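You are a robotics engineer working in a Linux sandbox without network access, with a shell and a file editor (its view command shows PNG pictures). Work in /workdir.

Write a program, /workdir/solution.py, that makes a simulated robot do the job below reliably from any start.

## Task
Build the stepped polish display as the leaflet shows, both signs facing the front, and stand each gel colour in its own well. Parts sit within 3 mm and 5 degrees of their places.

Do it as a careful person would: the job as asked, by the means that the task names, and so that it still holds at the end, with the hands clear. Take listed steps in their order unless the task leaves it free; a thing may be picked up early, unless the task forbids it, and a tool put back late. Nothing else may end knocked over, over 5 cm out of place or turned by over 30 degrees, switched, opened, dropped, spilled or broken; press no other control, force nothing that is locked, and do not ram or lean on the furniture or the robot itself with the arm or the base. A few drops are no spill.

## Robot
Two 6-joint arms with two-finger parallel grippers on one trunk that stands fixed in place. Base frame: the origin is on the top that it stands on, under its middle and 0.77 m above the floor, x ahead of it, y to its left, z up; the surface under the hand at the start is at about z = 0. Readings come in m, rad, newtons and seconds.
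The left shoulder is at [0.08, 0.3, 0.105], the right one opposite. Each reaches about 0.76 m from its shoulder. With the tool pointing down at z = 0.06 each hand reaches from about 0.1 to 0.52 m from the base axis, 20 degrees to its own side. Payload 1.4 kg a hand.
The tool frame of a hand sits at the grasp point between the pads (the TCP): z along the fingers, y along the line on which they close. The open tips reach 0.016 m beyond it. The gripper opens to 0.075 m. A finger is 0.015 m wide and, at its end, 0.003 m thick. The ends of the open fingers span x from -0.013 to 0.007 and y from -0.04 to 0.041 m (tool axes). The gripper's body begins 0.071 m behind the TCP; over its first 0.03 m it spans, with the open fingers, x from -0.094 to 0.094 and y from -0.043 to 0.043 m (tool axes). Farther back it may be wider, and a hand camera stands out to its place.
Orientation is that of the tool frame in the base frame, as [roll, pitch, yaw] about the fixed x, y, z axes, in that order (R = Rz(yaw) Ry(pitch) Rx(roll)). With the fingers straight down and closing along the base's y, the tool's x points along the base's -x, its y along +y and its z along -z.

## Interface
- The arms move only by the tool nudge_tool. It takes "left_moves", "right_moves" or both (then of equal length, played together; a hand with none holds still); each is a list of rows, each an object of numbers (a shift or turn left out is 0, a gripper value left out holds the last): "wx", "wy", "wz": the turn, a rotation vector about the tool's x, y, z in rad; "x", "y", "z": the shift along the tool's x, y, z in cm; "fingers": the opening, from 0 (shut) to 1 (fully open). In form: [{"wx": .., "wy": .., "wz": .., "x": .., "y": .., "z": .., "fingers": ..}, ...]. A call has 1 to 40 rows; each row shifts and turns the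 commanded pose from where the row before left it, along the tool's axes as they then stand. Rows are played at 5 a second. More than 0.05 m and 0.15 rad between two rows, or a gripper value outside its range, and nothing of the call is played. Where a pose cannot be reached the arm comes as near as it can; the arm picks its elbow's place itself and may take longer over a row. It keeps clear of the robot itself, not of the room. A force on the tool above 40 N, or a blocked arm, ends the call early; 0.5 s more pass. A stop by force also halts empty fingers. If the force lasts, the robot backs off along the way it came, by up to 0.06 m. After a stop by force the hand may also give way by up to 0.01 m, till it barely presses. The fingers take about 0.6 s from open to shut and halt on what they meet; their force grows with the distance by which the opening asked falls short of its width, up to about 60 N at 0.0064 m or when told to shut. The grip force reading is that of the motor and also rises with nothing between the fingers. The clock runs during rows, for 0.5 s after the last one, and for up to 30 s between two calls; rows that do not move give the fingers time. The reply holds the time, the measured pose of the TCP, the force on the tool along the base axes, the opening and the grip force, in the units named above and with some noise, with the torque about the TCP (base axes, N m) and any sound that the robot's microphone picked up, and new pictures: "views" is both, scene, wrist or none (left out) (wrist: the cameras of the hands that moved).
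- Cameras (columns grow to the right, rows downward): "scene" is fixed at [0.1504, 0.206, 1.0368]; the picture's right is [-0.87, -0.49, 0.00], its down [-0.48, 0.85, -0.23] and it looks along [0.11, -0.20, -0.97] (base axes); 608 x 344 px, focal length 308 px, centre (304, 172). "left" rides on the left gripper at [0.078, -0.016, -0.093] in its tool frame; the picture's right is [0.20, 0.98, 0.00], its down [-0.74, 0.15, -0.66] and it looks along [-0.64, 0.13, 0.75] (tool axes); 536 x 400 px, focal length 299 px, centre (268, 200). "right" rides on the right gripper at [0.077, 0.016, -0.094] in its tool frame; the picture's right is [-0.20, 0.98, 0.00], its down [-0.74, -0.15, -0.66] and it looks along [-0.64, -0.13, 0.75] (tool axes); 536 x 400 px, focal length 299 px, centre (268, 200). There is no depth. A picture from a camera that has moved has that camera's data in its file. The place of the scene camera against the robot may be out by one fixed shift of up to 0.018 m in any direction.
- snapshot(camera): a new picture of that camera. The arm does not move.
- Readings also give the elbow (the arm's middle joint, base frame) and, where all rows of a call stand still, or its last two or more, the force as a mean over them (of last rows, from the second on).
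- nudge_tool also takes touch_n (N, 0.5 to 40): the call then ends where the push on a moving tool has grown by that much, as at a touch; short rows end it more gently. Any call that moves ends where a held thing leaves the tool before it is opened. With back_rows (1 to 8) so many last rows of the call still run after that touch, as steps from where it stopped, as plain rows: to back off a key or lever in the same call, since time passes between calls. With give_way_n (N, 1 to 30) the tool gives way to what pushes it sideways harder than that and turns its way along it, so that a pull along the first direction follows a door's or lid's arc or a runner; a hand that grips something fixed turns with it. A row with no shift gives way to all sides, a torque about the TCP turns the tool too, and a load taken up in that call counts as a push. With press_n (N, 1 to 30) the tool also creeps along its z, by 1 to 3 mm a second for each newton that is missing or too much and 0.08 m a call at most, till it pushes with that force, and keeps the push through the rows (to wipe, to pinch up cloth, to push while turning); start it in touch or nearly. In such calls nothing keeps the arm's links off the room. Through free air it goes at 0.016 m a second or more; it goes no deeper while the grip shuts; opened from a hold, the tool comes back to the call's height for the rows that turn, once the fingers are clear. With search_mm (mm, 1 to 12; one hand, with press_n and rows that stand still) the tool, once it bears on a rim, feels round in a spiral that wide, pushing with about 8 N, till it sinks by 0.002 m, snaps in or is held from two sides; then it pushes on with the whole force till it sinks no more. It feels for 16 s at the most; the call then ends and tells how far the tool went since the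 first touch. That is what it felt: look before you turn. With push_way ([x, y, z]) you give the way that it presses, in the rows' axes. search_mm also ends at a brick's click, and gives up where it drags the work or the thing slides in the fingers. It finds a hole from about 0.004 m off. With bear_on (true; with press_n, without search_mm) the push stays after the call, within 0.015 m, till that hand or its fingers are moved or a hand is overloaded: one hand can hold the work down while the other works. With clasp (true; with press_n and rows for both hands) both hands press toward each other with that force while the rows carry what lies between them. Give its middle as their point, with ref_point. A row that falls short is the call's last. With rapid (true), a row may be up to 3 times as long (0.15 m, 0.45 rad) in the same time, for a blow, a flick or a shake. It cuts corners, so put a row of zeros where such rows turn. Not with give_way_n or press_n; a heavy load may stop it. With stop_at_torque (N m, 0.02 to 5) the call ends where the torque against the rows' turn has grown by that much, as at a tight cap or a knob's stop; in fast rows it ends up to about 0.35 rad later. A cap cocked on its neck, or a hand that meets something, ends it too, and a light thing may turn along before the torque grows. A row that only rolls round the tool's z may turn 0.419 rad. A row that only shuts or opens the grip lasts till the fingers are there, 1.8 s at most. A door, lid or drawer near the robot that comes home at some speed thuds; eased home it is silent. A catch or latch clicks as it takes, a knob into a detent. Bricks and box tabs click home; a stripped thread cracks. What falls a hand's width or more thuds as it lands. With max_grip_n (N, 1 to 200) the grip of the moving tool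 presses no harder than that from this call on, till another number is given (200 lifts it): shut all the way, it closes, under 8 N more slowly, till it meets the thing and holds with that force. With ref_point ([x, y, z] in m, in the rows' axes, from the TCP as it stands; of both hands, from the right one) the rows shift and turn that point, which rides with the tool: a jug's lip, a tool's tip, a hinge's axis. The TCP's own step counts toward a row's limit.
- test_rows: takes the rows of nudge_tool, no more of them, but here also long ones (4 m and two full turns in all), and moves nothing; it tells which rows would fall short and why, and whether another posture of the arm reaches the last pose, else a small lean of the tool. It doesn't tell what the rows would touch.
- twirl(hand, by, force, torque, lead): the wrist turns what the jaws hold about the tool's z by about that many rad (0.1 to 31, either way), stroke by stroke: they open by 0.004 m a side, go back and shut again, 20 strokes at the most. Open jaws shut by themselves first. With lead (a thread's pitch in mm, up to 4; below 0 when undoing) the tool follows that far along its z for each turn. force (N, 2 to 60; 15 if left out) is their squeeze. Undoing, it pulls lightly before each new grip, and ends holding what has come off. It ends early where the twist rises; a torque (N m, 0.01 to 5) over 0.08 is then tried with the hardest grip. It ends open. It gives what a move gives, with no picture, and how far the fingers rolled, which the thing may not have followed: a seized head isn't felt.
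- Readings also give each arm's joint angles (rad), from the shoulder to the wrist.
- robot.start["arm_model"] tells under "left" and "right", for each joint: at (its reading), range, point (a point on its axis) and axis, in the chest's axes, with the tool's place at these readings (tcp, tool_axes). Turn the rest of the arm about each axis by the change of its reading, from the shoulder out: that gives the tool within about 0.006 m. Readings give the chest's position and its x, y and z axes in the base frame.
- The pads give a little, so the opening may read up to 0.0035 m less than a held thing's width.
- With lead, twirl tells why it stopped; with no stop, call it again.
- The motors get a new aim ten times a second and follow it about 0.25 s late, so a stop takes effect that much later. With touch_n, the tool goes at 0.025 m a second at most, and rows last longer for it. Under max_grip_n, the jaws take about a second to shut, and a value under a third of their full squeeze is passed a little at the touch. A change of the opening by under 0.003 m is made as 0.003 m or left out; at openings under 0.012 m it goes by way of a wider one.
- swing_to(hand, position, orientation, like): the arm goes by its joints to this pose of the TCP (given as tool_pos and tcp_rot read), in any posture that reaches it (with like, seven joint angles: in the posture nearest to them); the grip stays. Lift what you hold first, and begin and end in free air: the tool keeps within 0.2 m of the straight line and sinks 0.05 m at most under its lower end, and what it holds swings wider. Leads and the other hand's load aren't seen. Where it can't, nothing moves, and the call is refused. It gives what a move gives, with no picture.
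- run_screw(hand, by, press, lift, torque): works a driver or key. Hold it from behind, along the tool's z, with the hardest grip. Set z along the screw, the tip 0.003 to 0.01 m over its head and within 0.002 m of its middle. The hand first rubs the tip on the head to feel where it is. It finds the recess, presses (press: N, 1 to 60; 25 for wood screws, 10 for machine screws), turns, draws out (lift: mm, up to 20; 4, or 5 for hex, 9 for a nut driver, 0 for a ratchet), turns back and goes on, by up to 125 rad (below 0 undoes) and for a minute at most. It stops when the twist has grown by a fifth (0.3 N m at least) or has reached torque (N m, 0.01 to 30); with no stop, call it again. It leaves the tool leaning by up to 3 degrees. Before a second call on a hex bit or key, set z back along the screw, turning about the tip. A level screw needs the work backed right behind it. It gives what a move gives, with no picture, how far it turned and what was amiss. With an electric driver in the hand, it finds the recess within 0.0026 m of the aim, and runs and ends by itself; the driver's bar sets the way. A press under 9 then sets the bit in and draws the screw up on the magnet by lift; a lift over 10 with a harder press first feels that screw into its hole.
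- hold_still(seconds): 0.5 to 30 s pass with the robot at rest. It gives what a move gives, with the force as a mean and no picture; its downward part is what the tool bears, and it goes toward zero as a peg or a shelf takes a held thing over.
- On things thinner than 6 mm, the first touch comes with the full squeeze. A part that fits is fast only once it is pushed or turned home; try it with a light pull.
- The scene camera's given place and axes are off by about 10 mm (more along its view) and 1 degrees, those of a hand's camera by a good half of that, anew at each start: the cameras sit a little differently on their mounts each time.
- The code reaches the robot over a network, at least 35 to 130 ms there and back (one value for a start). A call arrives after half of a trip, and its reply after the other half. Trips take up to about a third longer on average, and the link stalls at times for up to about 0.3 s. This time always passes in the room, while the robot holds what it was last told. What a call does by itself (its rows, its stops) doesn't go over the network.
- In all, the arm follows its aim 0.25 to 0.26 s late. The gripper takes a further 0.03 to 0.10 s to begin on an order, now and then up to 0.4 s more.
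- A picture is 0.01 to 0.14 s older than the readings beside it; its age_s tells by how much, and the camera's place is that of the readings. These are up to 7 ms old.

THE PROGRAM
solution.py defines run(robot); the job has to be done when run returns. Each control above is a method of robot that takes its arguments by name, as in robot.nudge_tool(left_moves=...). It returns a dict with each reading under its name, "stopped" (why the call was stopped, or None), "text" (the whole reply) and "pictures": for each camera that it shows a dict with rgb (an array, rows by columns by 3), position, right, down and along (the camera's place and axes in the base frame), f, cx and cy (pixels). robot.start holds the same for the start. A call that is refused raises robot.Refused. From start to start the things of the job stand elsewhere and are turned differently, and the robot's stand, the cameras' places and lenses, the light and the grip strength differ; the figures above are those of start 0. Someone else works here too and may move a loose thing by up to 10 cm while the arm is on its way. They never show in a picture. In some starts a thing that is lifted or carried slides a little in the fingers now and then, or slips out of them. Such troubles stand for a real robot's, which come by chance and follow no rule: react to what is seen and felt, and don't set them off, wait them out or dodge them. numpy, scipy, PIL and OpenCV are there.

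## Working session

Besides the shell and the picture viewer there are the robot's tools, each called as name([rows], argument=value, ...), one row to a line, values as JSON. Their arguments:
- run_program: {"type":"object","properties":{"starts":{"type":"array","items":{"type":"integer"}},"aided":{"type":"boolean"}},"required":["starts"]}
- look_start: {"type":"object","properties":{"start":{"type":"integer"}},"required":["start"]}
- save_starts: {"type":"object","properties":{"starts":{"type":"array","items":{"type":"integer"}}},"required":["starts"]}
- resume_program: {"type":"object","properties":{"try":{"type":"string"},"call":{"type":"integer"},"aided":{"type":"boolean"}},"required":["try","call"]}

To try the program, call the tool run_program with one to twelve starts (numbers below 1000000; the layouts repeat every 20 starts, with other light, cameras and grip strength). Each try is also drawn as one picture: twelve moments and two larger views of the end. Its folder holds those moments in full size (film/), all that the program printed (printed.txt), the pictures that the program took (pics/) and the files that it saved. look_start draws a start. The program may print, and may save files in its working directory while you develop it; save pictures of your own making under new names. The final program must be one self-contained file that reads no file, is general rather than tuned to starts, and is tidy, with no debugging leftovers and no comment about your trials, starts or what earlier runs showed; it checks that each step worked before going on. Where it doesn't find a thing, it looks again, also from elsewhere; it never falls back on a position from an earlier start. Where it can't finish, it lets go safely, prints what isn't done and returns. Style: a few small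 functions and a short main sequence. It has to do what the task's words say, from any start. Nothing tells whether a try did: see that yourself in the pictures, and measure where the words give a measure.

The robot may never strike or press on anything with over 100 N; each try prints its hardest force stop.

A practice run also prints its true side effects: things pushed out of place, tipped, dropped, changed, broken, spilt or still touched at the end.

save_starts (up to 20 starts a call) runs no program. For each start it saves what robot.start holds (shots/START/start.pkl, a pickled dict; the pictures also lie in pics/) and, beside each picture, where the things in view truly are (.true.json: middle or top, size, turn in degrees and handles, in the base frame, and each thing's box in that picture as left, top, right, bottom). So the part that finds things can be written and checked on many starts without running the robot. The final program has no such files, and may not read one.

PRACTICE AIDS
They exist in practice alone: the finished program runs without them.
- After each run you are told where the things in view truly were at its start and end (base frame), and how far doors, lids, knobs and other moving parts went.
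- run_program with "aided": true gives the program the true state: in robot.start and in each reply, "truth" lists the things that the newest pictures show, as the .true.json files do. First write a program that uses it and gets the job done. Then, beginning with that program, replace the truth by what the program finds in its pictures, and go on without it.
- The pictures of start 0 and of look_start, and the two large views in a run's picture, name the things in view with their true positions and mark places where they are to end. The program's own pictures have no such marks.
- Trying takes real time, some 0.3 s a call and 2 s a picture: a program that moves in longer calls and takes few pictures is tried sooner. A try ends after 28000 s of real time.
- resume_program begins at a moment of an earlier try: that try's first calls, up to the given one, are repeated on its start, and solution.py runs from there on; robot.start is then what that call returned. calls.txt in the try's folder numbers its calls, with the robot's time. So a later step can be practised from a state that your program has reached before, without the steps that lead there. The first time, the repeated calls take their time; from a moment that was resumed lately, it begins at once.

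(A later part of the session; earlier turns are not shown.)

```bash
cd /workdir && ls && cat build.sh && wc -l src/*.py dbg.py
```

```text
b1.py
build.sh
cal10.pkl
cal18.py
col.pkl
dbg.py
dev.py
e1.py
e2.py
e3.py
e4.py
e5.py
e6.py
e7.py
e8.py
ed.py
empty.py
ex1.py
ex10.py
ex11.py
ex12.py
ex13.py
ex14.py
ex15.py
ex16.py
ex17.py
ex18.py
ex2.py
ex3.py
ex4.py
ex5.py
ex6.py
ex7.py
ex8.py
ex9.py
exlib.py
f1.py
f2.py
fit0.py
h1.py
h2.py
h3.py
h4.py
h5.py
hs.py
kin.py
lg.sh
m1.py
m2.py
m3.py
m4.py
meas.py
mo.py
mont.py
obs.py
pics
pl.py
q1.py
q2.py
runs
s1.py
s2.py
s3.py
s4.py
s5.py
s6.py
shots
sight.pkl
slips.py
solution.py
src
src_v1
src_v2
src_v3
src_v4
src_v5
st.py
start0
t1.py
t10.py
t11.py
t12.py
t13.py
t2.py
t3.py
t4.py
t5.py
t6.py
t7.py
t7b.py
t8.py
t9.py
v
views.py
w1.py
w2.py
w3.py
w4.py
w5.py
xs.pkl
z1.py
z2.py
#!/bin/bash
cat src/*.py dbg.py $1 > solution.py
cat >> solution.py <<'F'

_run=run
def run(robot):
    import traceback
    try: _run(robot)
    except BaseException as e: LOG('CRASH',traceback.format_exc()[-900:]);print('CRASH',str(e)[:100])
F
python3 -c "exec(open('solution.py').read())"
   92 src/a_geom.py
  171 src/b_shapes.py
  267 src/c_vision.py
  214 src/d_arm.py
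   61 src/e_calib.py
  120 src/f_way.py
  162 src/g_find.py
  284 src/h_hand.py
  111 src/i_base.py
  166 src/j_job.py
   38 dbg.py
 1686 total
```

```bash
cd /workdir && cat src/a_geom.py src/b_shapes.py
```

```text
"""Builds the stepped polish display and fills it with the twelve gel colours.

Lengths are in mm and poses are 4 x 4 matrices. Every part is known by its edges,
which are fitted to the pictures of the hand cameras: one hand works while the
other watches, and each part is lined up with its place before it is lowered.
"""
import contextlib
import dataclasses
import functools
import itertools

import cv2
import numpy as np
from numpy.linalg import inv, norm
from scipy.optimize import least_squares, linear_sum_assignment
from scipy.spatial import ConvexHull
from scipy.spatial.transform import Rotation

DEG = np.pi / 180


class Failed(Exception):
    """A step did not work out."""


# ---------------------------------------------------------------- geometry

def rot(vector):
    return cv2.Rodrigues(np.asarray(vector, float))[0]


def pose(position, rotation=np.eye(3)):
    T = np.eye(4)
    T[:3, :3], T[:3, 3] = rotation, position
    return T


def at(x=0, y=0, z=0, yaw=0):
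    return pose([x, y, z], rot([0, 0, yaw * DEG]))


def up(height):
    return pose([0, 0, height])


def tool(x, y, z, yaw=0, lean=0):
    """A hand whose camera faces along yaw, its fingers leaning that way from straight down."""
    return at(x, y, z, yaw) @ pose([0, 0, 0], rot([0, -lean * DEG, 0]) @ np.diag([-1., 1, -1]))


def apply(T, points):
    return np.asarray(points) @ T[:3, :3].T + T[:3, 3]


def moved(T, twist):
    return T @ pose(twist[:3], rot(twist[3:]))


def offset(A, B):
    """The twist that moves A to B, in A's axes."""
    D = inv(A) @ B
    return np.r_[D[:3, 3], Rotation.from_matrix(D[:3, :3]).as_rotvec()]


def heading(T):
    return np.arctan2(T[1, 0], T[0, 0]) / DEG


def tilt(T):
    return np.arccos(np.clip(T[2, 2], -1, 1)) / DEG


def wrap(angle):
    return (angle + 180) % 360 - 180


def level(T):
    return at(*T[:3, 3], heading(T))


def grid(*axes):
    return np.stack(np.meshgrid(*axes, indexing="ij"), -1).reshape(-1, len(axes)).astype(float)


def span(reach, step):
    return np.arange(-(reach // step), reach // step + 1) * step


def spread(shift, turn):
    """Standard deviations of a pose, from mm and degrees."""
    return np.r_[np.broadcast_to(shift, 3), np.broadcast_to(turn, 3) * DEG]


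# ---------------------------------------------------------------- the parts' shapes

def loop(corners, hole=False):
    """Edges (start, end, dark) round the corners; a hole, anticlockwise, is dark inside."""
    return [(a, b, hole) for a, b in zip(corners, np.roll(corners, -1, 0))]


def rectangle(x, y, width, depth, z):
    return np.array([(x + i * width / 2, y + j * depth / 2, z)
                     for i, j in ((-1, -1), (1, -1), (1, 1), (-1, 1))])


def circle(x, radius, z, count=32):
    angles = np.arange(count) * 2 * np.pi / count
    return np.c_[x + radius * np.cos(angles), radius * np.sin(angles), np.full(count, z)]


def prism(a, b):
    return loop(a) + loop(b) + [(p, q, False) for p, q in zip(a, b)]


def sample(edges, step):
    """Rows of point, direction and dark flag along the edges."""
    rows = [np.zeros((0, 7))]
    for a, b, dark in edges:
        a, b = np.array(a, float), np.array(b, float)
        length = norm(b - a)
        count = max(1, round(length / step))
        points = a + np.outer((np.arange(count) + .5) / count, b - a)
        rows.append(np.c_[points, np.tile(np.r_[(b - a) / length, dark], (count, 1))])
    return np.vstack(rows)


class Shape:
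    """Edges to look for, convex solids that hide and collide, and spots that pass a test of colour."""

    def __init__(self, edges, solids, step=3., looks=(), sunk=-np.inf):
        self.edges, self.looks = sample(edges, step), dict(looks)
        self.sunk = sunk  # below this height the edges are inside a rack
        self.corners = np.vstack(solids)
        struts = [(a, b, False) for solid in solids if len(solid) < 12 for a, b in itertools.combinations(solid, 2)]
        cloud = np.vstack([self.corners, sample(struts, 7)[:, :3]])
        self.cloud = cloud[np.unique(cloud // 5, axis=0, return_index=True)[1].tolist() + list(range(len(self.corners)))]
        self.solids = [np.unique(ConvexHull(s).equations.round(5), axis=0) for s in solids]

    def outline(self, eye):
        return self.edges

    def hides(self, points, eye, margin):
        hidden = np.zeros(len(points), bool)
        for planes in self.solids:
            here = points @ planes[:, :3].T + planes[:, 3] - margin
            there = planes[:, :3] @ eye + planes[:, 3] - margin
            cut = here / np.where(here == there, 1e-9, here - there)
            enter = np.where(here > 0, np.where(there > 0, 2, cut), 0).max(1)
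            leave = np.where((here <= 0) & (there > 0), cut, 1).min(1)
            hidden |= enter < leave
        return hidden

    def distance(self, points, far=20):
        points = points[((points > self.corners.min(0) - far) & (points < self.corners.max(0) + far)).all(1)]
        return min((points @ p[:, :3].T + p[:, 3]).max(1).min(initial=far) for p in self.solids)


class Turned(Shape):
    """A shape of round sections, each a list of (radius, height); its outline depends on the eye."""

    def __init__(self, sections, rims):
        self.sections = sections
        super().__init__([edge for rim in rims for edge in loop(circle(0, *rim))],
                         [np.vstack([circle(0, *ring, 24) for ring in section]) for section in sections])

    def outline(self, eye):
        flanks = []
        for section, side in itertools.product(self.sections, (-1, 1)):
            angle = np.arctan2(eye[1], eye[0]) + side * np.arccos(min(section[0][0] / norm(eye[:2]), 1))
            flanks.append([(r * np.cos(angle), r * np.sin(angle), z) for r, z in section[:2]] + [False])
        return np.vstack([self.edges, sample(flanks, 1.5)])


class Sign(Shape):
    """A card of 4 mm from one half of its outline. Its ends tell where it is only when it is seen from a face."""

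    def __init__(self, half, looks):
        profile, (x, z) = half + [(-x, z) for x, z in half[::-1]], np.max(half, 0)
        sides = [edge for y in (-2, 2) for edge in loop([(x, y, z) for x, z in profile])]
        tips = [((x, -2, z), (x, 2, z), False) for x, z in profile if z == half[-1][1]]
        super().__init__([(a, b, dark) for a, b, dark in sides if a[2] == b[2]], [grid((-x, x), (-2, 2), (0, z))],
                         2.5, looks, RACK)
        self.ends, self.tips = sample([(a, b, dark) for a, b, dark in sides if a[2] != b[2]], 1), sample(tips, .7)

    def outline(self, eye):
        return np.vstack([self.edges, self.ends if abs(eye[1]) > 35 else self.tips[self.tips[:, 0] * eye[0] > 0]])


def is_brown(r, g, b):
    return (r > 1.08 * g) & (r > 1.12 * b) & (g < 135)


def is_pink(r, g, b):
    return (r > .98 * g) & (b > .88 * g) & (r > 100)


def is_white(r, g, b):
    return (r < 1.3 * b) & (g > 90)


def is_black(r, g, b):
    return (g < 55) & (r < 1.5 * g + 6)


def is_plum(r, g, b):
    return (g < 55) & (r > 1.4 * g + 3)


def is_lettered(r, g, b):
    ground = cv2.morphologyEx(g, cv2.MORPH_OPEN, np.ones((9, 9)))
    return cv2.dilate(np.uint8((ground < 55) & (g > 1.4 * ground + 15)), np.ones((3, 3))) > 0


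def board(width, depth, holes, looks):
    foot, top = rectangle(0, 0, width, depth, 0), rectangle(0, 0, width, depth, 16)
    rims = [edge for hole in holes for edge in loop(hole, True)]
    return Shape(prism(foot, top) + rims, [np.vstack([foot, top])], 3, looks)


def side_panel():
    profile, blocks = [(-80, 0)], [(58, 80, 0, 145), (58, 66.5, 0, 165), (71.5, 80, 0, 165)]
    for y, z in STEPS:
        profile += [(y - 23, z), (y - 8, z), (y - 8, z + 16), (y + 8, z + 16), (y + 8, z), (y + 23, z)]
        blocks += [(y - 23, 80, 0, z), (y - 8, y + 8, 0, z + 16)]
    profile += [(58, 165), (66.5, 165), (66.5, 145), (71.5, 145), (71.5, 165), (80, 165), (80, 0)]
    faces = [np.array([(x, y, z) for y, z in profile]) for x in (-3, 3)]
    spots = [(0, y, z + h) for y, z in STEPS for h in (-4, 8)] + [(0, 69, z) for z in (30, 70, 110)]
    return Shape(prism(*faces), [grid((-3, 3), b[:2], b[2:]) for b in blocks], 2.5, {is_white: np.array(spots)}, RACK)


def finger(side):
    tip, back, heel = (5.5, -.4, 16), (-6, -.4, 16), (-48, 2, -30)
    flank = [(5.5, 2.9, 16), (5.7, 7.45, -10.5), (5.8, 23.7, -50)]
    edges = [(tip, back), (back, heel), (tip, (5.8, 3.3, -55)), flank[:2], flank[1:]]
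    waist = [flank[1], (5.7, 1, -10.5), (-30, 1, -10.5), (-30, 6, -10.5)]
    solids = [[tip, back, flank[0], (-6, 2.9, 16)] + waist,
              waist + [flank[2], (5.8, 3, -50), heel, (-48, 14, -30), (-48, 3, -50), (-48, 24, -50)],
              [heel, (-48, 14, -30), *grid([-94], (3, 26), (-46, -62)), *grid([9], (3, 26), (-50, -62))]]
    mirror = np.array([1, side, 1])
    return Shape([(a * mirror, b * mirror, False) for a, b in edges], [s * mirror for s in solids], 1.5)


RACK = 13
STEPS = ((-57, 20), (-11, 45), (35, 70))  # middle and height of a side panel's steps
WELLS = (-63, -21, 21, 63)
COLOURS = dict(white=(215, 210, 205), grey=(88, 88, 90), brown=(90, 46, 24), black=(32, 25, 20),
               green=(37, 95, 28), teal=(40, 165, 168), blue=(40, 52, 146), purple=(80, 27, 105),
               pink=(192, 108, 136), red=(180, 30, 33), orange=(184, 80, 14), yellow=(210, 188, 35))
BASE = board(240, 200, [rectangle(-95, 8, 7, 161, 16), rectangle(95, 8, 7, 161, 16), rectangle(0, -87, 81, 5, 16)],
             {is_brown: grid((-110, -60, 0, 60, 110), (-70, 0, 90), [16])})
SHELF = board(220, 42, [rectangle(x, 0, 7, 17, 16) for x in (-95, 95)] + [circle(x, 15.05, 16) for x in WELLS],
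              {is_pink: grid((-104, -84, -42, 0, 42, 84, 104), (-14, 14), [16])})
HEADER = Sign([(91.5, 0), (91.5, 10), (98.5, 10), (98.5, 0), (110, 0), (110, 42), (107.7, 47.7), (102, 50)],
              {is_plum: grid((-100, -80, -60, 60, 80, 100), [0], (20, 40)), is_lettered: grid(span(40, 8), [0], [25])})
PRICE = Sign([(40, 0), (40, 36)],
             {is_black: grid((-36, 36), [0], (14, 22, 32)), is_lettered: grid(span(25, 5), [0], [23])})
PANEL = side_panel()
BOTTLE = Turned([[(14, 0), (14, 30), (12.5, 36), (9.5, 39)], [(9.55, 42), (8.6, 70.8), (7.6, 71.8)]],
                [(14, .6), (14.15, 23.55), (14.15, 25.3), (9.7, 39.3), (9.7, 42.7), (7.6, 71.8)])
FINGERS = finger(-1), finger(1)
WRIST = Shape([], [grid((-94, 10), (-44, 44), (-84, -55)), grid((-94, -14), (-30, 30), (-195, -84))])
CAMERA = Shape([], [grid((-13, 13), (-13, 13), (-26, 0))])
SHOULDER = Shape([], [np.vstack([circle(0, *ring, 16) for ring in ((60, 0), (44, 130), (25, 165))])])
```

```bash
cd /workdir && cat src/c_vision.py src/d_arm.py
```

```text
# ---------------------------------------------------------------- seeing

class Body:
    """A pose on a parent (or in the room), how unsure it is, and a shape if it has one."""

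    def __init__(self, local, doubt=np.zeros(6), shape=None, parent=None):
        self.local, self.doubt, self.shape, self.parent = local, doubt, shape, parent
        self.support = self.seen = self.merit = 0
        self.home = self.colour = None  # its place on the parent once it is seated, and the colour of a gel

    @property
    def pose(self):
        return self.parent.pose @ self.local if self.parent else self.local

    def chain(self):
        return [self] + (self.parent.chain() if self.parent else [])

    def attach(self, parent, doubt, home=None):
        self.local = inv(parent.pose) @ self.pose if parent else self.pose
        self.parent, self.doubt, self.home = parent, doubt, home


class Shot:
    """A picture, the camera that took it and the bodies that may block the view."""

    def __init__(self, picture, camera, blockers):
        self.rgb, self.camera, self.blockers = picture["rgb"], camera, blockers
        self.focal, self.centre = picture["f"], np.array([picture["cx"], picture["cy"]]) - .5
        self.size = np.array(self.rgb.shape[1::-1])
        self.image = cv2.GaussianBlur(self.rgb.astype(np.float32), (0, 0), .7)
        self.maps = {}

    def project(self, points):
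        local = apply(inv(self.camera.pose), points)
        return local[..., :2] / np.maximum(local[..., 2:], 1) * self.focal + self.centre

    def in_view(self, points, own=None, skip=None):
        pixels, eye = self.project(points), self.camera.pose[:3, 3]
        free = ((pixels > 4) & (pixels < self.size - 5)).all(1)
        for body in {*self.blockers, own} - {None, skip}:
            back = inv(body.pose)
            margin = -.15 if body is own else 1.2
            free[free] = ~body.shape.hides(apply(back, points[free]), apply(back, eye), margin)
        return free

    def edges(self, thing):
        rows = thing.shape.outline(apply(inv(thing.pose), self.camera.pose[:3, 3]))
        points = apply(thing.pose, rows[:, :3])
        return rows[self.in_view(points, thing) & (points[:, 2] > thing.shape.sunk)]

    def trace(self, T, rows):
        """Where edge samples fall in the picture, and their normals there."""
        pixels = self.project(apply(T, rows[:, :3]))
        along = self.project(apply(T, rows[:, :3] + .1 * rows[:, 3:6])) - pixels
        return pixels, along[:, ::-1] * [-1, 1] / (norm(along, axis=1, keepdims=True) + 1e-9)

    def match(self, T, rows, window):
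        """The likeliest real edge across each sample: pixel, normal, weight and bright side."""
        pixels, normals = self.trace(T, rows)
        steps = span(window + 1.5, .5)
        profile = 0
        for aside in (-1.2, 0, 1.2):
            line = pixels + aside * normals[:, ::-1] * [-1, 1]
            spots = (line[:, None] + steps[:, None] * normals[:, None]).astype(np.float32)
            profile += cv2.remap(self.image, spots, None, cv2.INTER_CUBIC, None, cv2.BORDER_REPLICATE) / 3
        change, steps = profile[:, 2:] - profile[:, :-2], steps[2:-2]
        slope, rise = norm(change, axis=2), np.sign(change.sum(2))[:, 1:-1]
        before, peak, after = slope[:, :-2], slope[:, 1:-1], slope[:, 2:]
        strength = peak / np.sqrt(profile[:, 2:-2].mean(2).clip(0) / 100 + .15)
        strength *= (peak > before) & (peak >= after) & (rise * rows[:, 6:] >= 0)
        best = np.arange(len(rows)), (np.sqrt(strength) * np.exp(-(steps / window) ** 2)).argmax(1)
        shift = steps[best[1]] + (.25 * (before - after) / np.minimum(before - 2 * peak + after, -1e-6))[best]
        weight = np.clip((strength[best] - 3) / 10, 0, 1)
        return pixels + np.where(weight > 0, shift, 0)[:, None] * normals, normals, weight, rise[best]

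    def edge_maps(self, slack):
        """For eight directions, how much of an edge there is within slack pixels."""
        if slack not in self.maps:
            dx, dy = (cv2.Sobel(np.sqrt(self.image + 10), -1, i, 1 - i) / 8 for i in (1, 0))
            maps = []
            for angle in np.arange(8) * np.pi / 8:
                across = norm(dx * np.cos(angle) + dy * np.sin(angle), axis=2)
                along = norm(dy * np.cos(angle) - dx * np.sin(angle), axis=2)
                edge = np.clip((across - 1.5 * along) / .5, 0, 1).astype(np.float32)
                edge = cv2.dilate(edge, np.ones((2 * slack - 1,) * 2))
                maps.append(cv2.GaussianBlur(edge, (0, 0), .5 * slack + .3))
            self.maps[slack] = np.array(maps)
        return self.maps[slack]

    def clean_maps(self, slack):
        """The edge maps, marked down where the picture is busy with edges of all directions."""
        if -slack not in self.maps:
            maps = self.edge_maps(slack)
            self.maps[-slack] = maps - .7 * np.roll(maps, 4, 0)
        return self.maps[-slack]

    def index(self, points):
        pixels = np.rint(self.project(points)).astype(int).clip(0, self.size - 1)
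        return pixels[..., 1], pixels[..., 0]

    def ways(self, T, rows):
        """Which of the eight edge maps each edge sample belongs to."""
        normals = self.trace(T, rows)[1]
        return np.rint(np.arctan2(normals[:, 1], normals[:, 0]) * 8 / np.pi).astype(int) % 8

    def coloured(self, test):
        if test not in self.maps:
            self.maps[test] = test(*self.image.transpose(2, 0, 1))
        return self.maps[test]

    def free(self):
        """For every fourth pixel, whether it looks past the hand."""
        rows, columns = np.arange(0, self.size[1], 4), np.arange(0, self.size[0], 4)
        rays = (grid(rows, columns)[:, ::-1] - self.centre) / self.focal
        return self.in_view(apply(self.camera.pose, 170 * np.c_[rays, np.ones(len(rays))])).reshape(len(rows), -1)

    def gather(self, maps, points, *layers):
        """For each set of points, the sum of the maps' values there and how many of them are in view."""
        v, u = self.index(points)
        shown = self.free[v // 4, u // 4]
        return np.array([(maps[(*layers, v, u)] * shown).sum(1), shown.sum(1)])

    def score(self, thing, shifts, slack):
        """The edge evidence for the thing at each of these shifts in the room."""
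        rows = self.edges(thing)
        rows = rows[::len(rows) // 150 + 1]
        v, u = self.index(apply(thing.pose, rows[:, :3]) + shifts[:, None])
        return self.edge_maps(slack)[self.ways(thing.pose, rows), v, u].sum(1)


def snap(shots, body, things, shifts, slack=1):
    """Shift the body, along its own axes, to where the things' edges agree best with the pictures."""
    total = -1e-3 * norm(shifts, axis=1)
    for shot, thing in itertools.product(shots, things):
        sense = (body in thing.chain()) - (body in shot.camera.chain())
        if sense:
            total += shot.score(thing, sense * shifts @ body.pose[:3, :3].T, slack)
    body.local = body.local @ pose(shifts[total.argmax()])


def edge_equations(shot, thing, rows, found, bodies):
    """The edge samples' misses in pixels, and their derivatives by each body's twist."""
    points, camera = apply(thing.pose, rows[:, :3]), shot.camera.pose
    local, (pixels, normals) = apply(inv(camera), points), found[:2]
    pull = np.c_[normals, -(normals * local[:, :2]).sum(1) / local[:, 2]] * shot.focal / local[:, 2:]
    pull = pull @ camera[:3, :3].T
    columns = []
    for body in bodies:
        sense = (body in thing.chain()) - (body in shot.camera.chain())
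        T = body.pose
        columns.append(sense * body.doubt * np.c_[pull @ T[:3, :3], np.cross(points - T[:3, 3], pull) @ T[:3, :3]])
    return ((pixels - shot.project(points)) * normals).sum(1), np.hstack(columns)


def unsure(shots, things):
    chains = [body for end in things + [shot.camera for shot in shots] for body in end.chain()]
    return [body for body in dict.fromkeys(chains) if body.doubt.any()]


def restore(saved):
    for body, local in saved.items():
        body.local = local


def fit(shots, things, windows=(4, 3, 2, 2)):
    """Move all unsure bodies until the things' edges lie on those in the pictures."""
    bodies = unsure(shots, things)
    starts, count = [body.local if body.home is None else body.home for body in bodies], 6 * len(bodies)
    twists = [offset(start, body.local) / np.where(body.doubt, body.doubt, 1) for start, body in zip(starts, bodies)]
    state = np.r_[np.ravel(twists), np.zeros(len(shots))]  # the last tell how far each picture's bright sides swell
    pairs = [(k, shot, thing, shot.edges(thing)) for k, shot in enumerate(shots) for thing in things]
    pairs = [pair for pair in pairs if len(pair[3])]
    hits = {thing: [] for thing in things}
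    for window in windows:
        matches = [shot.match(thing.pose, rows, window) for _, shot, thing, rows in pairs]
        for _ in range(3):
            normal, gradient = np.eye(len(state)), -state
            hits = {thing: [] for thing in things}
            for (k, shot, thing, rows), found in zip(pairs, matches):
                miss, jacobian = edge_equations(shot, thing, rows, found, bodies)
                swell = np.outer(-.15 * found[3], np.arange(len(shots)) == k)
                jacobian, miss = np.c_[jacobian, swell], miss - swell @ state[count:]
                weight = 2.5 / window * found[2] / (1 + (5 * miss / window) ** 2)
                normal = normal + jacobian.T * weight @ jacobian
                gradient = gradient + jacobian.T * weight @ miss
                hits[thing] += list((found[2] > .1) & (abs(miss) < .8))
            state = state + np.linalg.solve(normal, gradient)
            for k, (body, start) in enumerate(zip(bodies, starts)):
                body.local = moved(start, state[6 * k:6 * k + 6] * body.doubt)
    for thing, hit in hits.items():
        thing.seen, thing.support = len(hit), sum(hit) / max(len(hit), 20)


def support(things):
    """The share of these things' edges that the last fit found."""
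    return sum(thing.support * thing.seen for thing in things) / max(sum(thing.seen for thing in things), 100)


def likeness(shots, shape, places, yaw, slack):
    """How much of the shape's colour and outline the pictures show, at each of these places."""
    turn, score = at(yaw=yaw), np.zeros(len(places))
    likely = np.ones(len(places), bool)
    for test, spots in shape.looks.items():
        points = apply(turn, spots) + places[likely, None]
        hits, shown = np.sum([shot.gather(shot.coloured(test), points) for shot in shots], 0)
        likely[likely] = hits > .5 * np.maximum(shown, .4 * len(spots) * len(shots) ** .5)
    tiles = places[:, :2] // 70 @ [1, 100]
    for tile in np.unique(tiles[likely]):
        kept, found = likely & (tiles == tile), []
        T = at(*places[kept].mean(0), yaw)
        for shot in shots:
            eye = apply(inv(T), shot.camera.pose[:3, 3])
            rows = shape.outline(eye)
            rows = rows[::len(rows) // 200 + 1]
            rows = rows[~shape.hides(rows[:, :3], eye, -.15)]
            points = apply(turn, rows[:, :3]) + places[kept, None]
            found.append(shot.gather(shot.clean_maps(slack), points, shot.ways(T, rows)) / len(rows))
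        hits, shown = np.sum(found, 0)
        score[kept] = hits / (.7 * shown + .3 * len(shots) ** .5)
    return score


def search(shots, shape, places, yaws, doubt, slack, count):
    """Upright bodies of this shape that the pictures may show among these places, the best first."""
    scores, found = np.array([likeness(shots, shape, places, yaw, slack) for yaw in yaws if count]), []
    start = {body: body.local for body in unsure(shots, [])}
    while len(found) < count and scores.max() > .15:
        i, j = np.unravel_index(scores.argmax(), scores.shape)
        found.append(Body(at(*places[j], yaws[i]), doubt, shape))
        fit(shots, found[-1:], (3 * slack, 2 * slack, slack, 3, 2))
        restore(start)
        found[-1].merit = scores.max() ** .5 * found[-1].support
        scores[np.ix_(abs(wrap(yaws - yaws[i])) < 12, norm(places - places[j], axis=1) < 14)] = 0
    return sorted(found, key=lambda thing: -thing.merit)


def best_fit(shots, things, mover, twists, shifts, bonus=0, slack=2):
    """Fit the things as they are, with a bonus, and from the best shift after each twist; keep what suits the first."""
    thing, bodies = things[0], unsure(shots, things)
    start = {body: body.local for body in bodies}
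    best = -1, 0, 0, start
    for twist in [None, *twists]:
        restore(start)
        if twist is not None:
            mover.local = moved(mover.local, twist)
            snap(shots, mover, [thing], shifts, slack)
        fit(shots, things, (10, 6, 4, 3, 2, 2) if np.any(twist) else (4, 3, 2, 2))
        score = thing.support + bonus * (twist is None)
        if score > best[0] + .02:
            best = score, thing.support, thing.seen, {body: body.local for body in bodies}
        if best[0] > (.92 if twist is not None else .97):
            break
    thing.support, thing.seen = best[1:3]
    restore(best[3])
    return thing.support


def hone(shots, thing, reach, sizes=(1, -1)):
    """Fit one thing that may be off by reach and turned by these multiples of its doubt; gives its support."""
    axes = [axis for axis in np.diag(thing.doubt)[3:] if norm(axis) > DEG]
    shifts = grid(*[span(d, max(1, reach / 8)) for d in np.minimum(reach, 3 * thing.doubt[:3])])
    twists = [np.zeros(6)] + [size * axis for size in sizes for axis in axes]
    if thing.shape is SHELF:  # its edges also fit nearly as well one well farther along
        twists[1:1] = np.outer((42, -42), np.eye(6)[0])
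    return best_fit(shots, [thing], thing, twists, shifts, slack=2 + (reach > 12))

# ---------------------------------------------------------------- moving

def tool_reading(reply, name):
    rotation = Rotation.from_euler("xyz", reply[name + "_tcp_rot"]).as_matrix()
    return pose(1000 * np.array(reply[name + "_tool_pos"]), rotation)


def frame(position, axes):
    return pose(1000 * np.array(position), Rotation.from_matrix(np.transpose(axes)).as_matrix())


def camera_reading(picture):
    return frame(picture["position"], [picture["right"], picture["down"], picture["along"]])


class Arm(Body):
    """An arm; as a body it is the true pose of its tool, as far as that is known."""

    def __init__(self, robot, name):
        super().__init__(np.eye(4))
        self.robot, self.name, self.side = robot, name, 1 if name == "left" else -1
        start, joints = robot.start, [0, 1, 3, 4, 5, 6]
        model, chest = start["arm_model"][name], np.array([0, 0, .105])
        self.rest, self.limits = np.array(model["at"])[joints], np.array(model["range"])[joints]
        self.pivots, self.axes = 1000 * (np.array(model["point"])[joints] + chest), np.array(model["axis"])[joints]
        self.rest_pose = frame(model["tcp"] + chest, model["tool_axes"])
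        self.command = tool_reading(start, name)
        self.mount = inv(self.command) @ camera_reading(start["pictures"][name])
        self.camera = Body(self.mount, parent=self)
        self.fingers = [Body(np.eye(4), shape=shape, parent=self) for shape in FINGERS]
        self.gripper = self.fingers + [Body(np.eye(4), shape=WRIST, parent=self),
                                       Body(np.eye(4), shape=CAMERA, parent=self.camera)]
        self.middle = self.solve(tool(340, 300 * self.side, 70))[0]
        self.angles, self.lead, self.expected = self.rest, np.zeros(6), self.local
        self.load = self.grasped = None
        self.adopt(np.zeros(18))
        self.read(start)

    def adopt(self, errors):
        """Take on errors of the joints, the stand and the flange, given in their usual spreads."""
        self.errors, self.bias = errors, errors[:6] * [.8, .4, .5, 2.2, 1.7, 2.8] * DEG
        self.flange = moved(np.eye(4), errors[6:12] * spread((.6, .6, 1.5), (.25, .15, .1)))
        tip = rot((errors[12:15] * [.35, .4, .05] - [0, .45, 0]) * DEG)
        drift = self.forward(self.middle)[0][:3, 3] - tip @ self.forward(self.middle + self.bias)[0][:3, 3]
        self.stand = pose(drift + errors[15:] * [1.6, 1.4, 1], tip)

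    def truly(self, angles):
        return self.stand @ self.forward(angles + self.bias)[0] @ self.flange

    def motors(self, T):
        """The motor angles that bring the tool truly to T, and how far they keep from their limits."""
        angles, solved = self.solve(inv(self.stand) @ T @ inv(self.flange))
        angles = angles - self.bias
        return angles, (np.c_[angles, -angles] - self.limits * [1, -1]).min() if solved else -1

    def forward(self, angles):
        T, pivots, axes = np.eye(4), [], []
        for pivot, axis, angle in zip(self.pivots, self.axes, angles - self.rest):
            pivots.append(apply(T, pivot))
            axes.append(T[:3, :3] @ axis)
            turn = rot(axis * angle)
            T = T @ pose(pivot - turn @ pivot, turn)
        T = T @ self.rest_pose
        return T, np.c_[np.cross(axes, T[:3, 3] - pivots) / 200, axes].T, pivots

    def bearing(self, T):
        x, y = T[:2, 3] - self.pivots[0, :2]
        return np.arctan2(y, x) / DEG

    def solve(self, T):
        """The joint angles for a tool pose, and whether there are any."""
        angles = self.rest + [self.bearing(T) * DEG * self.axes[0, 2], 0, 0, 0, 0, 0]
        angles[5] += heading(inv(self.forward(angles)[0]) @ T) * DEG * self.axes[5] @ self.rest_pose[:3, 2]
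        for _ in range(40):
            now, jacobian, _ = self.forward(angles)
            miss = (offset(now, T).reshape(2, 3) @ now[:3, :3].T / [[200], [1]]).ravel()
            if abs(miss).max() < 1e-5:
                return angles, True
            step = np.linalg.solve(jacobian.T @ jacobian + 1e-4 * np.eye(6), jacobian.T @ miss)
            angles = angles + step * min(1, .4 / abs(step).max())
        return angles, False

    def locate(self, reading):
        """Take a new reading, keeping the correction that the last pictures gave."""
        correction = self.local @ inv(self.expected)
        self.reading, self.angles = reading, self.solve(reading)[0]
        self.expected = self.truly(self.angles)
        self.local = correction @ self.expected

    def read(self, reply):
        self.locate(tool_reading(reply, self.name))
        self.width = 1000 * reply[self.name + "_width"]
        self.force = np.array(reply[self.name + "_contact_force"])
        for body, side in zip(self.fingers, (-1, 1)):
            body.local = at(y=side * self.width / 2)

    def aim(self, T):
        """The command that should bring the tool truly to T."""
        return self.forward(self.motors(self.expected @ inv(self.local) @ T)[0] + self.lead)[0]

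    def learn(self, gain=.6):
        """Lead the joints by more of what they trail their command."""
        lag = self.solve(self.command)[0] - self.angles
        self.lead = np.clip(self.lead + gain * (lag - self.lead), -.09, .09)

    def rows(self, commands):
        twists = [offset(a, b) for a, b in zip([self.command] + commands, commands)]
        return [dict(zip(("x", "y", "z", "wx", "wy", "wz"), map(float, t / [10, 10, 10, 1, 1, 1]))) for t in twists]

    def play(self, commands, opening=None):
        for first in range(0, len(commands), 40):
            rows = self.rows(commands[first:first + 40])
            if opening is not None:
                rows[0]["fingers"] = min(opening / 75, 1)
            reply = self.robot.nudge_tool(**{self.name + "_moves": rows})
            self.read(reply)
            self.command = commands[first:first + 40][-1]
            trouble = reply["stopped"] or reply.get(self.name + " hand out of reach, approached as far as the arm can")
            if trouble:
                LOG('TROUBLE', self.name, trouble[:200], P(self.reading), P(self.command))
                self.resume()
                raise Failed(f"the {self.name} arm did not get there: {trouble}")

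    def resume(self):
        """Make the place where the arm stopped its commanded pose."""
        self.command, self.lead = self.reading, np.zeros(6)
        with contextlib.suppress(self.robot.Refused):
            self.read(self.robot.swing_to(hand=self.name, position=(self.reading[:3, 3] / 1000).tolist(),
                                          orientation=Rotation.from_matrix(self.reading[:3, :3]).as_euler("xyz").tolist()))

    def line(self, start, end, pace):
        """Evenly spaced commands along a straight line, pace mm apart at most."""
        twist = offset(start, end)
        count = int(max(norm(twist[:3]) / pace, norm(twist[3:]) / min(.12, pace / 150))) + 1
        return [moved(start, twist * k / count) for k in range(1, count + 1)]

    def arc(self, *stops):
        """Tool poses that turn all joints evenly from one set of angles to the next, easing in and out."""
        path = []
        for a, b in zip(stops, stops[1:]):
            for count in itertools.count(max(2, int(abs(b - a).max() / .2))):
                shares = np.linspace(0, 1, count + 1)
                angles = a + np.outer(shares - .1 * np.sin(2 * np.pi * shares), b - a)
                poses = [self.forward(q)[0] for q in angles]
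                twists = np.array([offset(p, q) for p, q in zip(poses, poses[1:])])
                if norm(twists[:, :3], axis=1).max() < 40 and norm(twists[:, 3:], axis=1).max() < .145:
                    break
            path += poses[1:]
        return path

    def way(self, goals):
        return self.arc(self.solve(self.command)[0], *[self.motors(goal)[0] for goal in goals])

    def can_reach(self, goals):
        """Whether the robot itself finds these poses in reach, one after the other."""
        commands = self.way(goals[:1])[2::3] + [self.forward(self.motors(goal)[0])[0] for goal in goals]
        text = self.robot.test_rows(**{self.name + "_moves": self.rows(commands)})["text"]
        LOG('TEST', text[:300], P(commands[-1])) if text != 'every row is in reach' else 0
        return "every row is in reach" in text.lower()

    def cloud(self, opening):
        """Points all over the hand, in the tool's axes."""
        return np.vstack([FINGERS[0].cloud - [0, opening / 2, 0], FINGERS[1].cloud + [0, opening / 2, 0],
                          WRIST.cloud, apply(self.camera.local, CAMERA.cloud)])

    def travel(self, *goals, opening=None):
        """Swing through free air by way of these poses."""
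        self.local, self.lead, path = self.expected, np.zeros(6), self.way(goals)
        self.play(path + path[-1:], opening)

    def slide(self, goal, pace=10, opening=None):
        self.play(self.line(self.command, self.aim(goal), pace), opening)

    def settle(self, goal, tolerance=.5, tries=4, pace=6):
        """Work against the joints' friction until the tool is at the goal."""
        for _ in range(tries):
            miss = offset(goal, self.local).reshape(2, 3) @ goal[:3, :3].T * [[1, 1, .4], [80, 80, 80]]
            if norm(miss) < tolerance:
                break
            self.slide(goal, pace)
            self.learn()

    def relax(self):
        """Stop pressing on whatever the hand touches."""
        self.lead = np.zeros(6)
        self.play(self.line(self.command, self.reading, 5))

    def grip(self, opening):
        self.play([self.command] * 3, opening)

    def recall(self, picture, blockers=()):
        """Take the pose that the arm had for this picture."""
        self.locate(camera_reading(picture) @ inv(self.mount))
        return Shot(picture, self.camera, self.gripper[:3] + list(blockers))

    def still(self, picture):
        """A shot that stays where it was taken when the arm moves on."""
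        self.recall(picture)
        hand = Body(self.pose, self.doubt)
        return Shot(picture, Body(self.camera.local, parent=hand),
                    [Body(body.local, shape=body.shape, parent=hand) for body in self.gripper[:3]])

    def picture(self):
        """A picture taken at rest."""
        for _ in range(3):
            picture, before = self.robot.snapshot(camera=self.name)["pictures"][self.name], self.reading
            self.locate(camera_reading(picture) @ inv(self.mount))
            if norm(offset(before, self.reading)[:3]) < .4:
                break
        return picture

    def shot(self, blockers=()):
        return self.recall(self.picture(), blockers)
```

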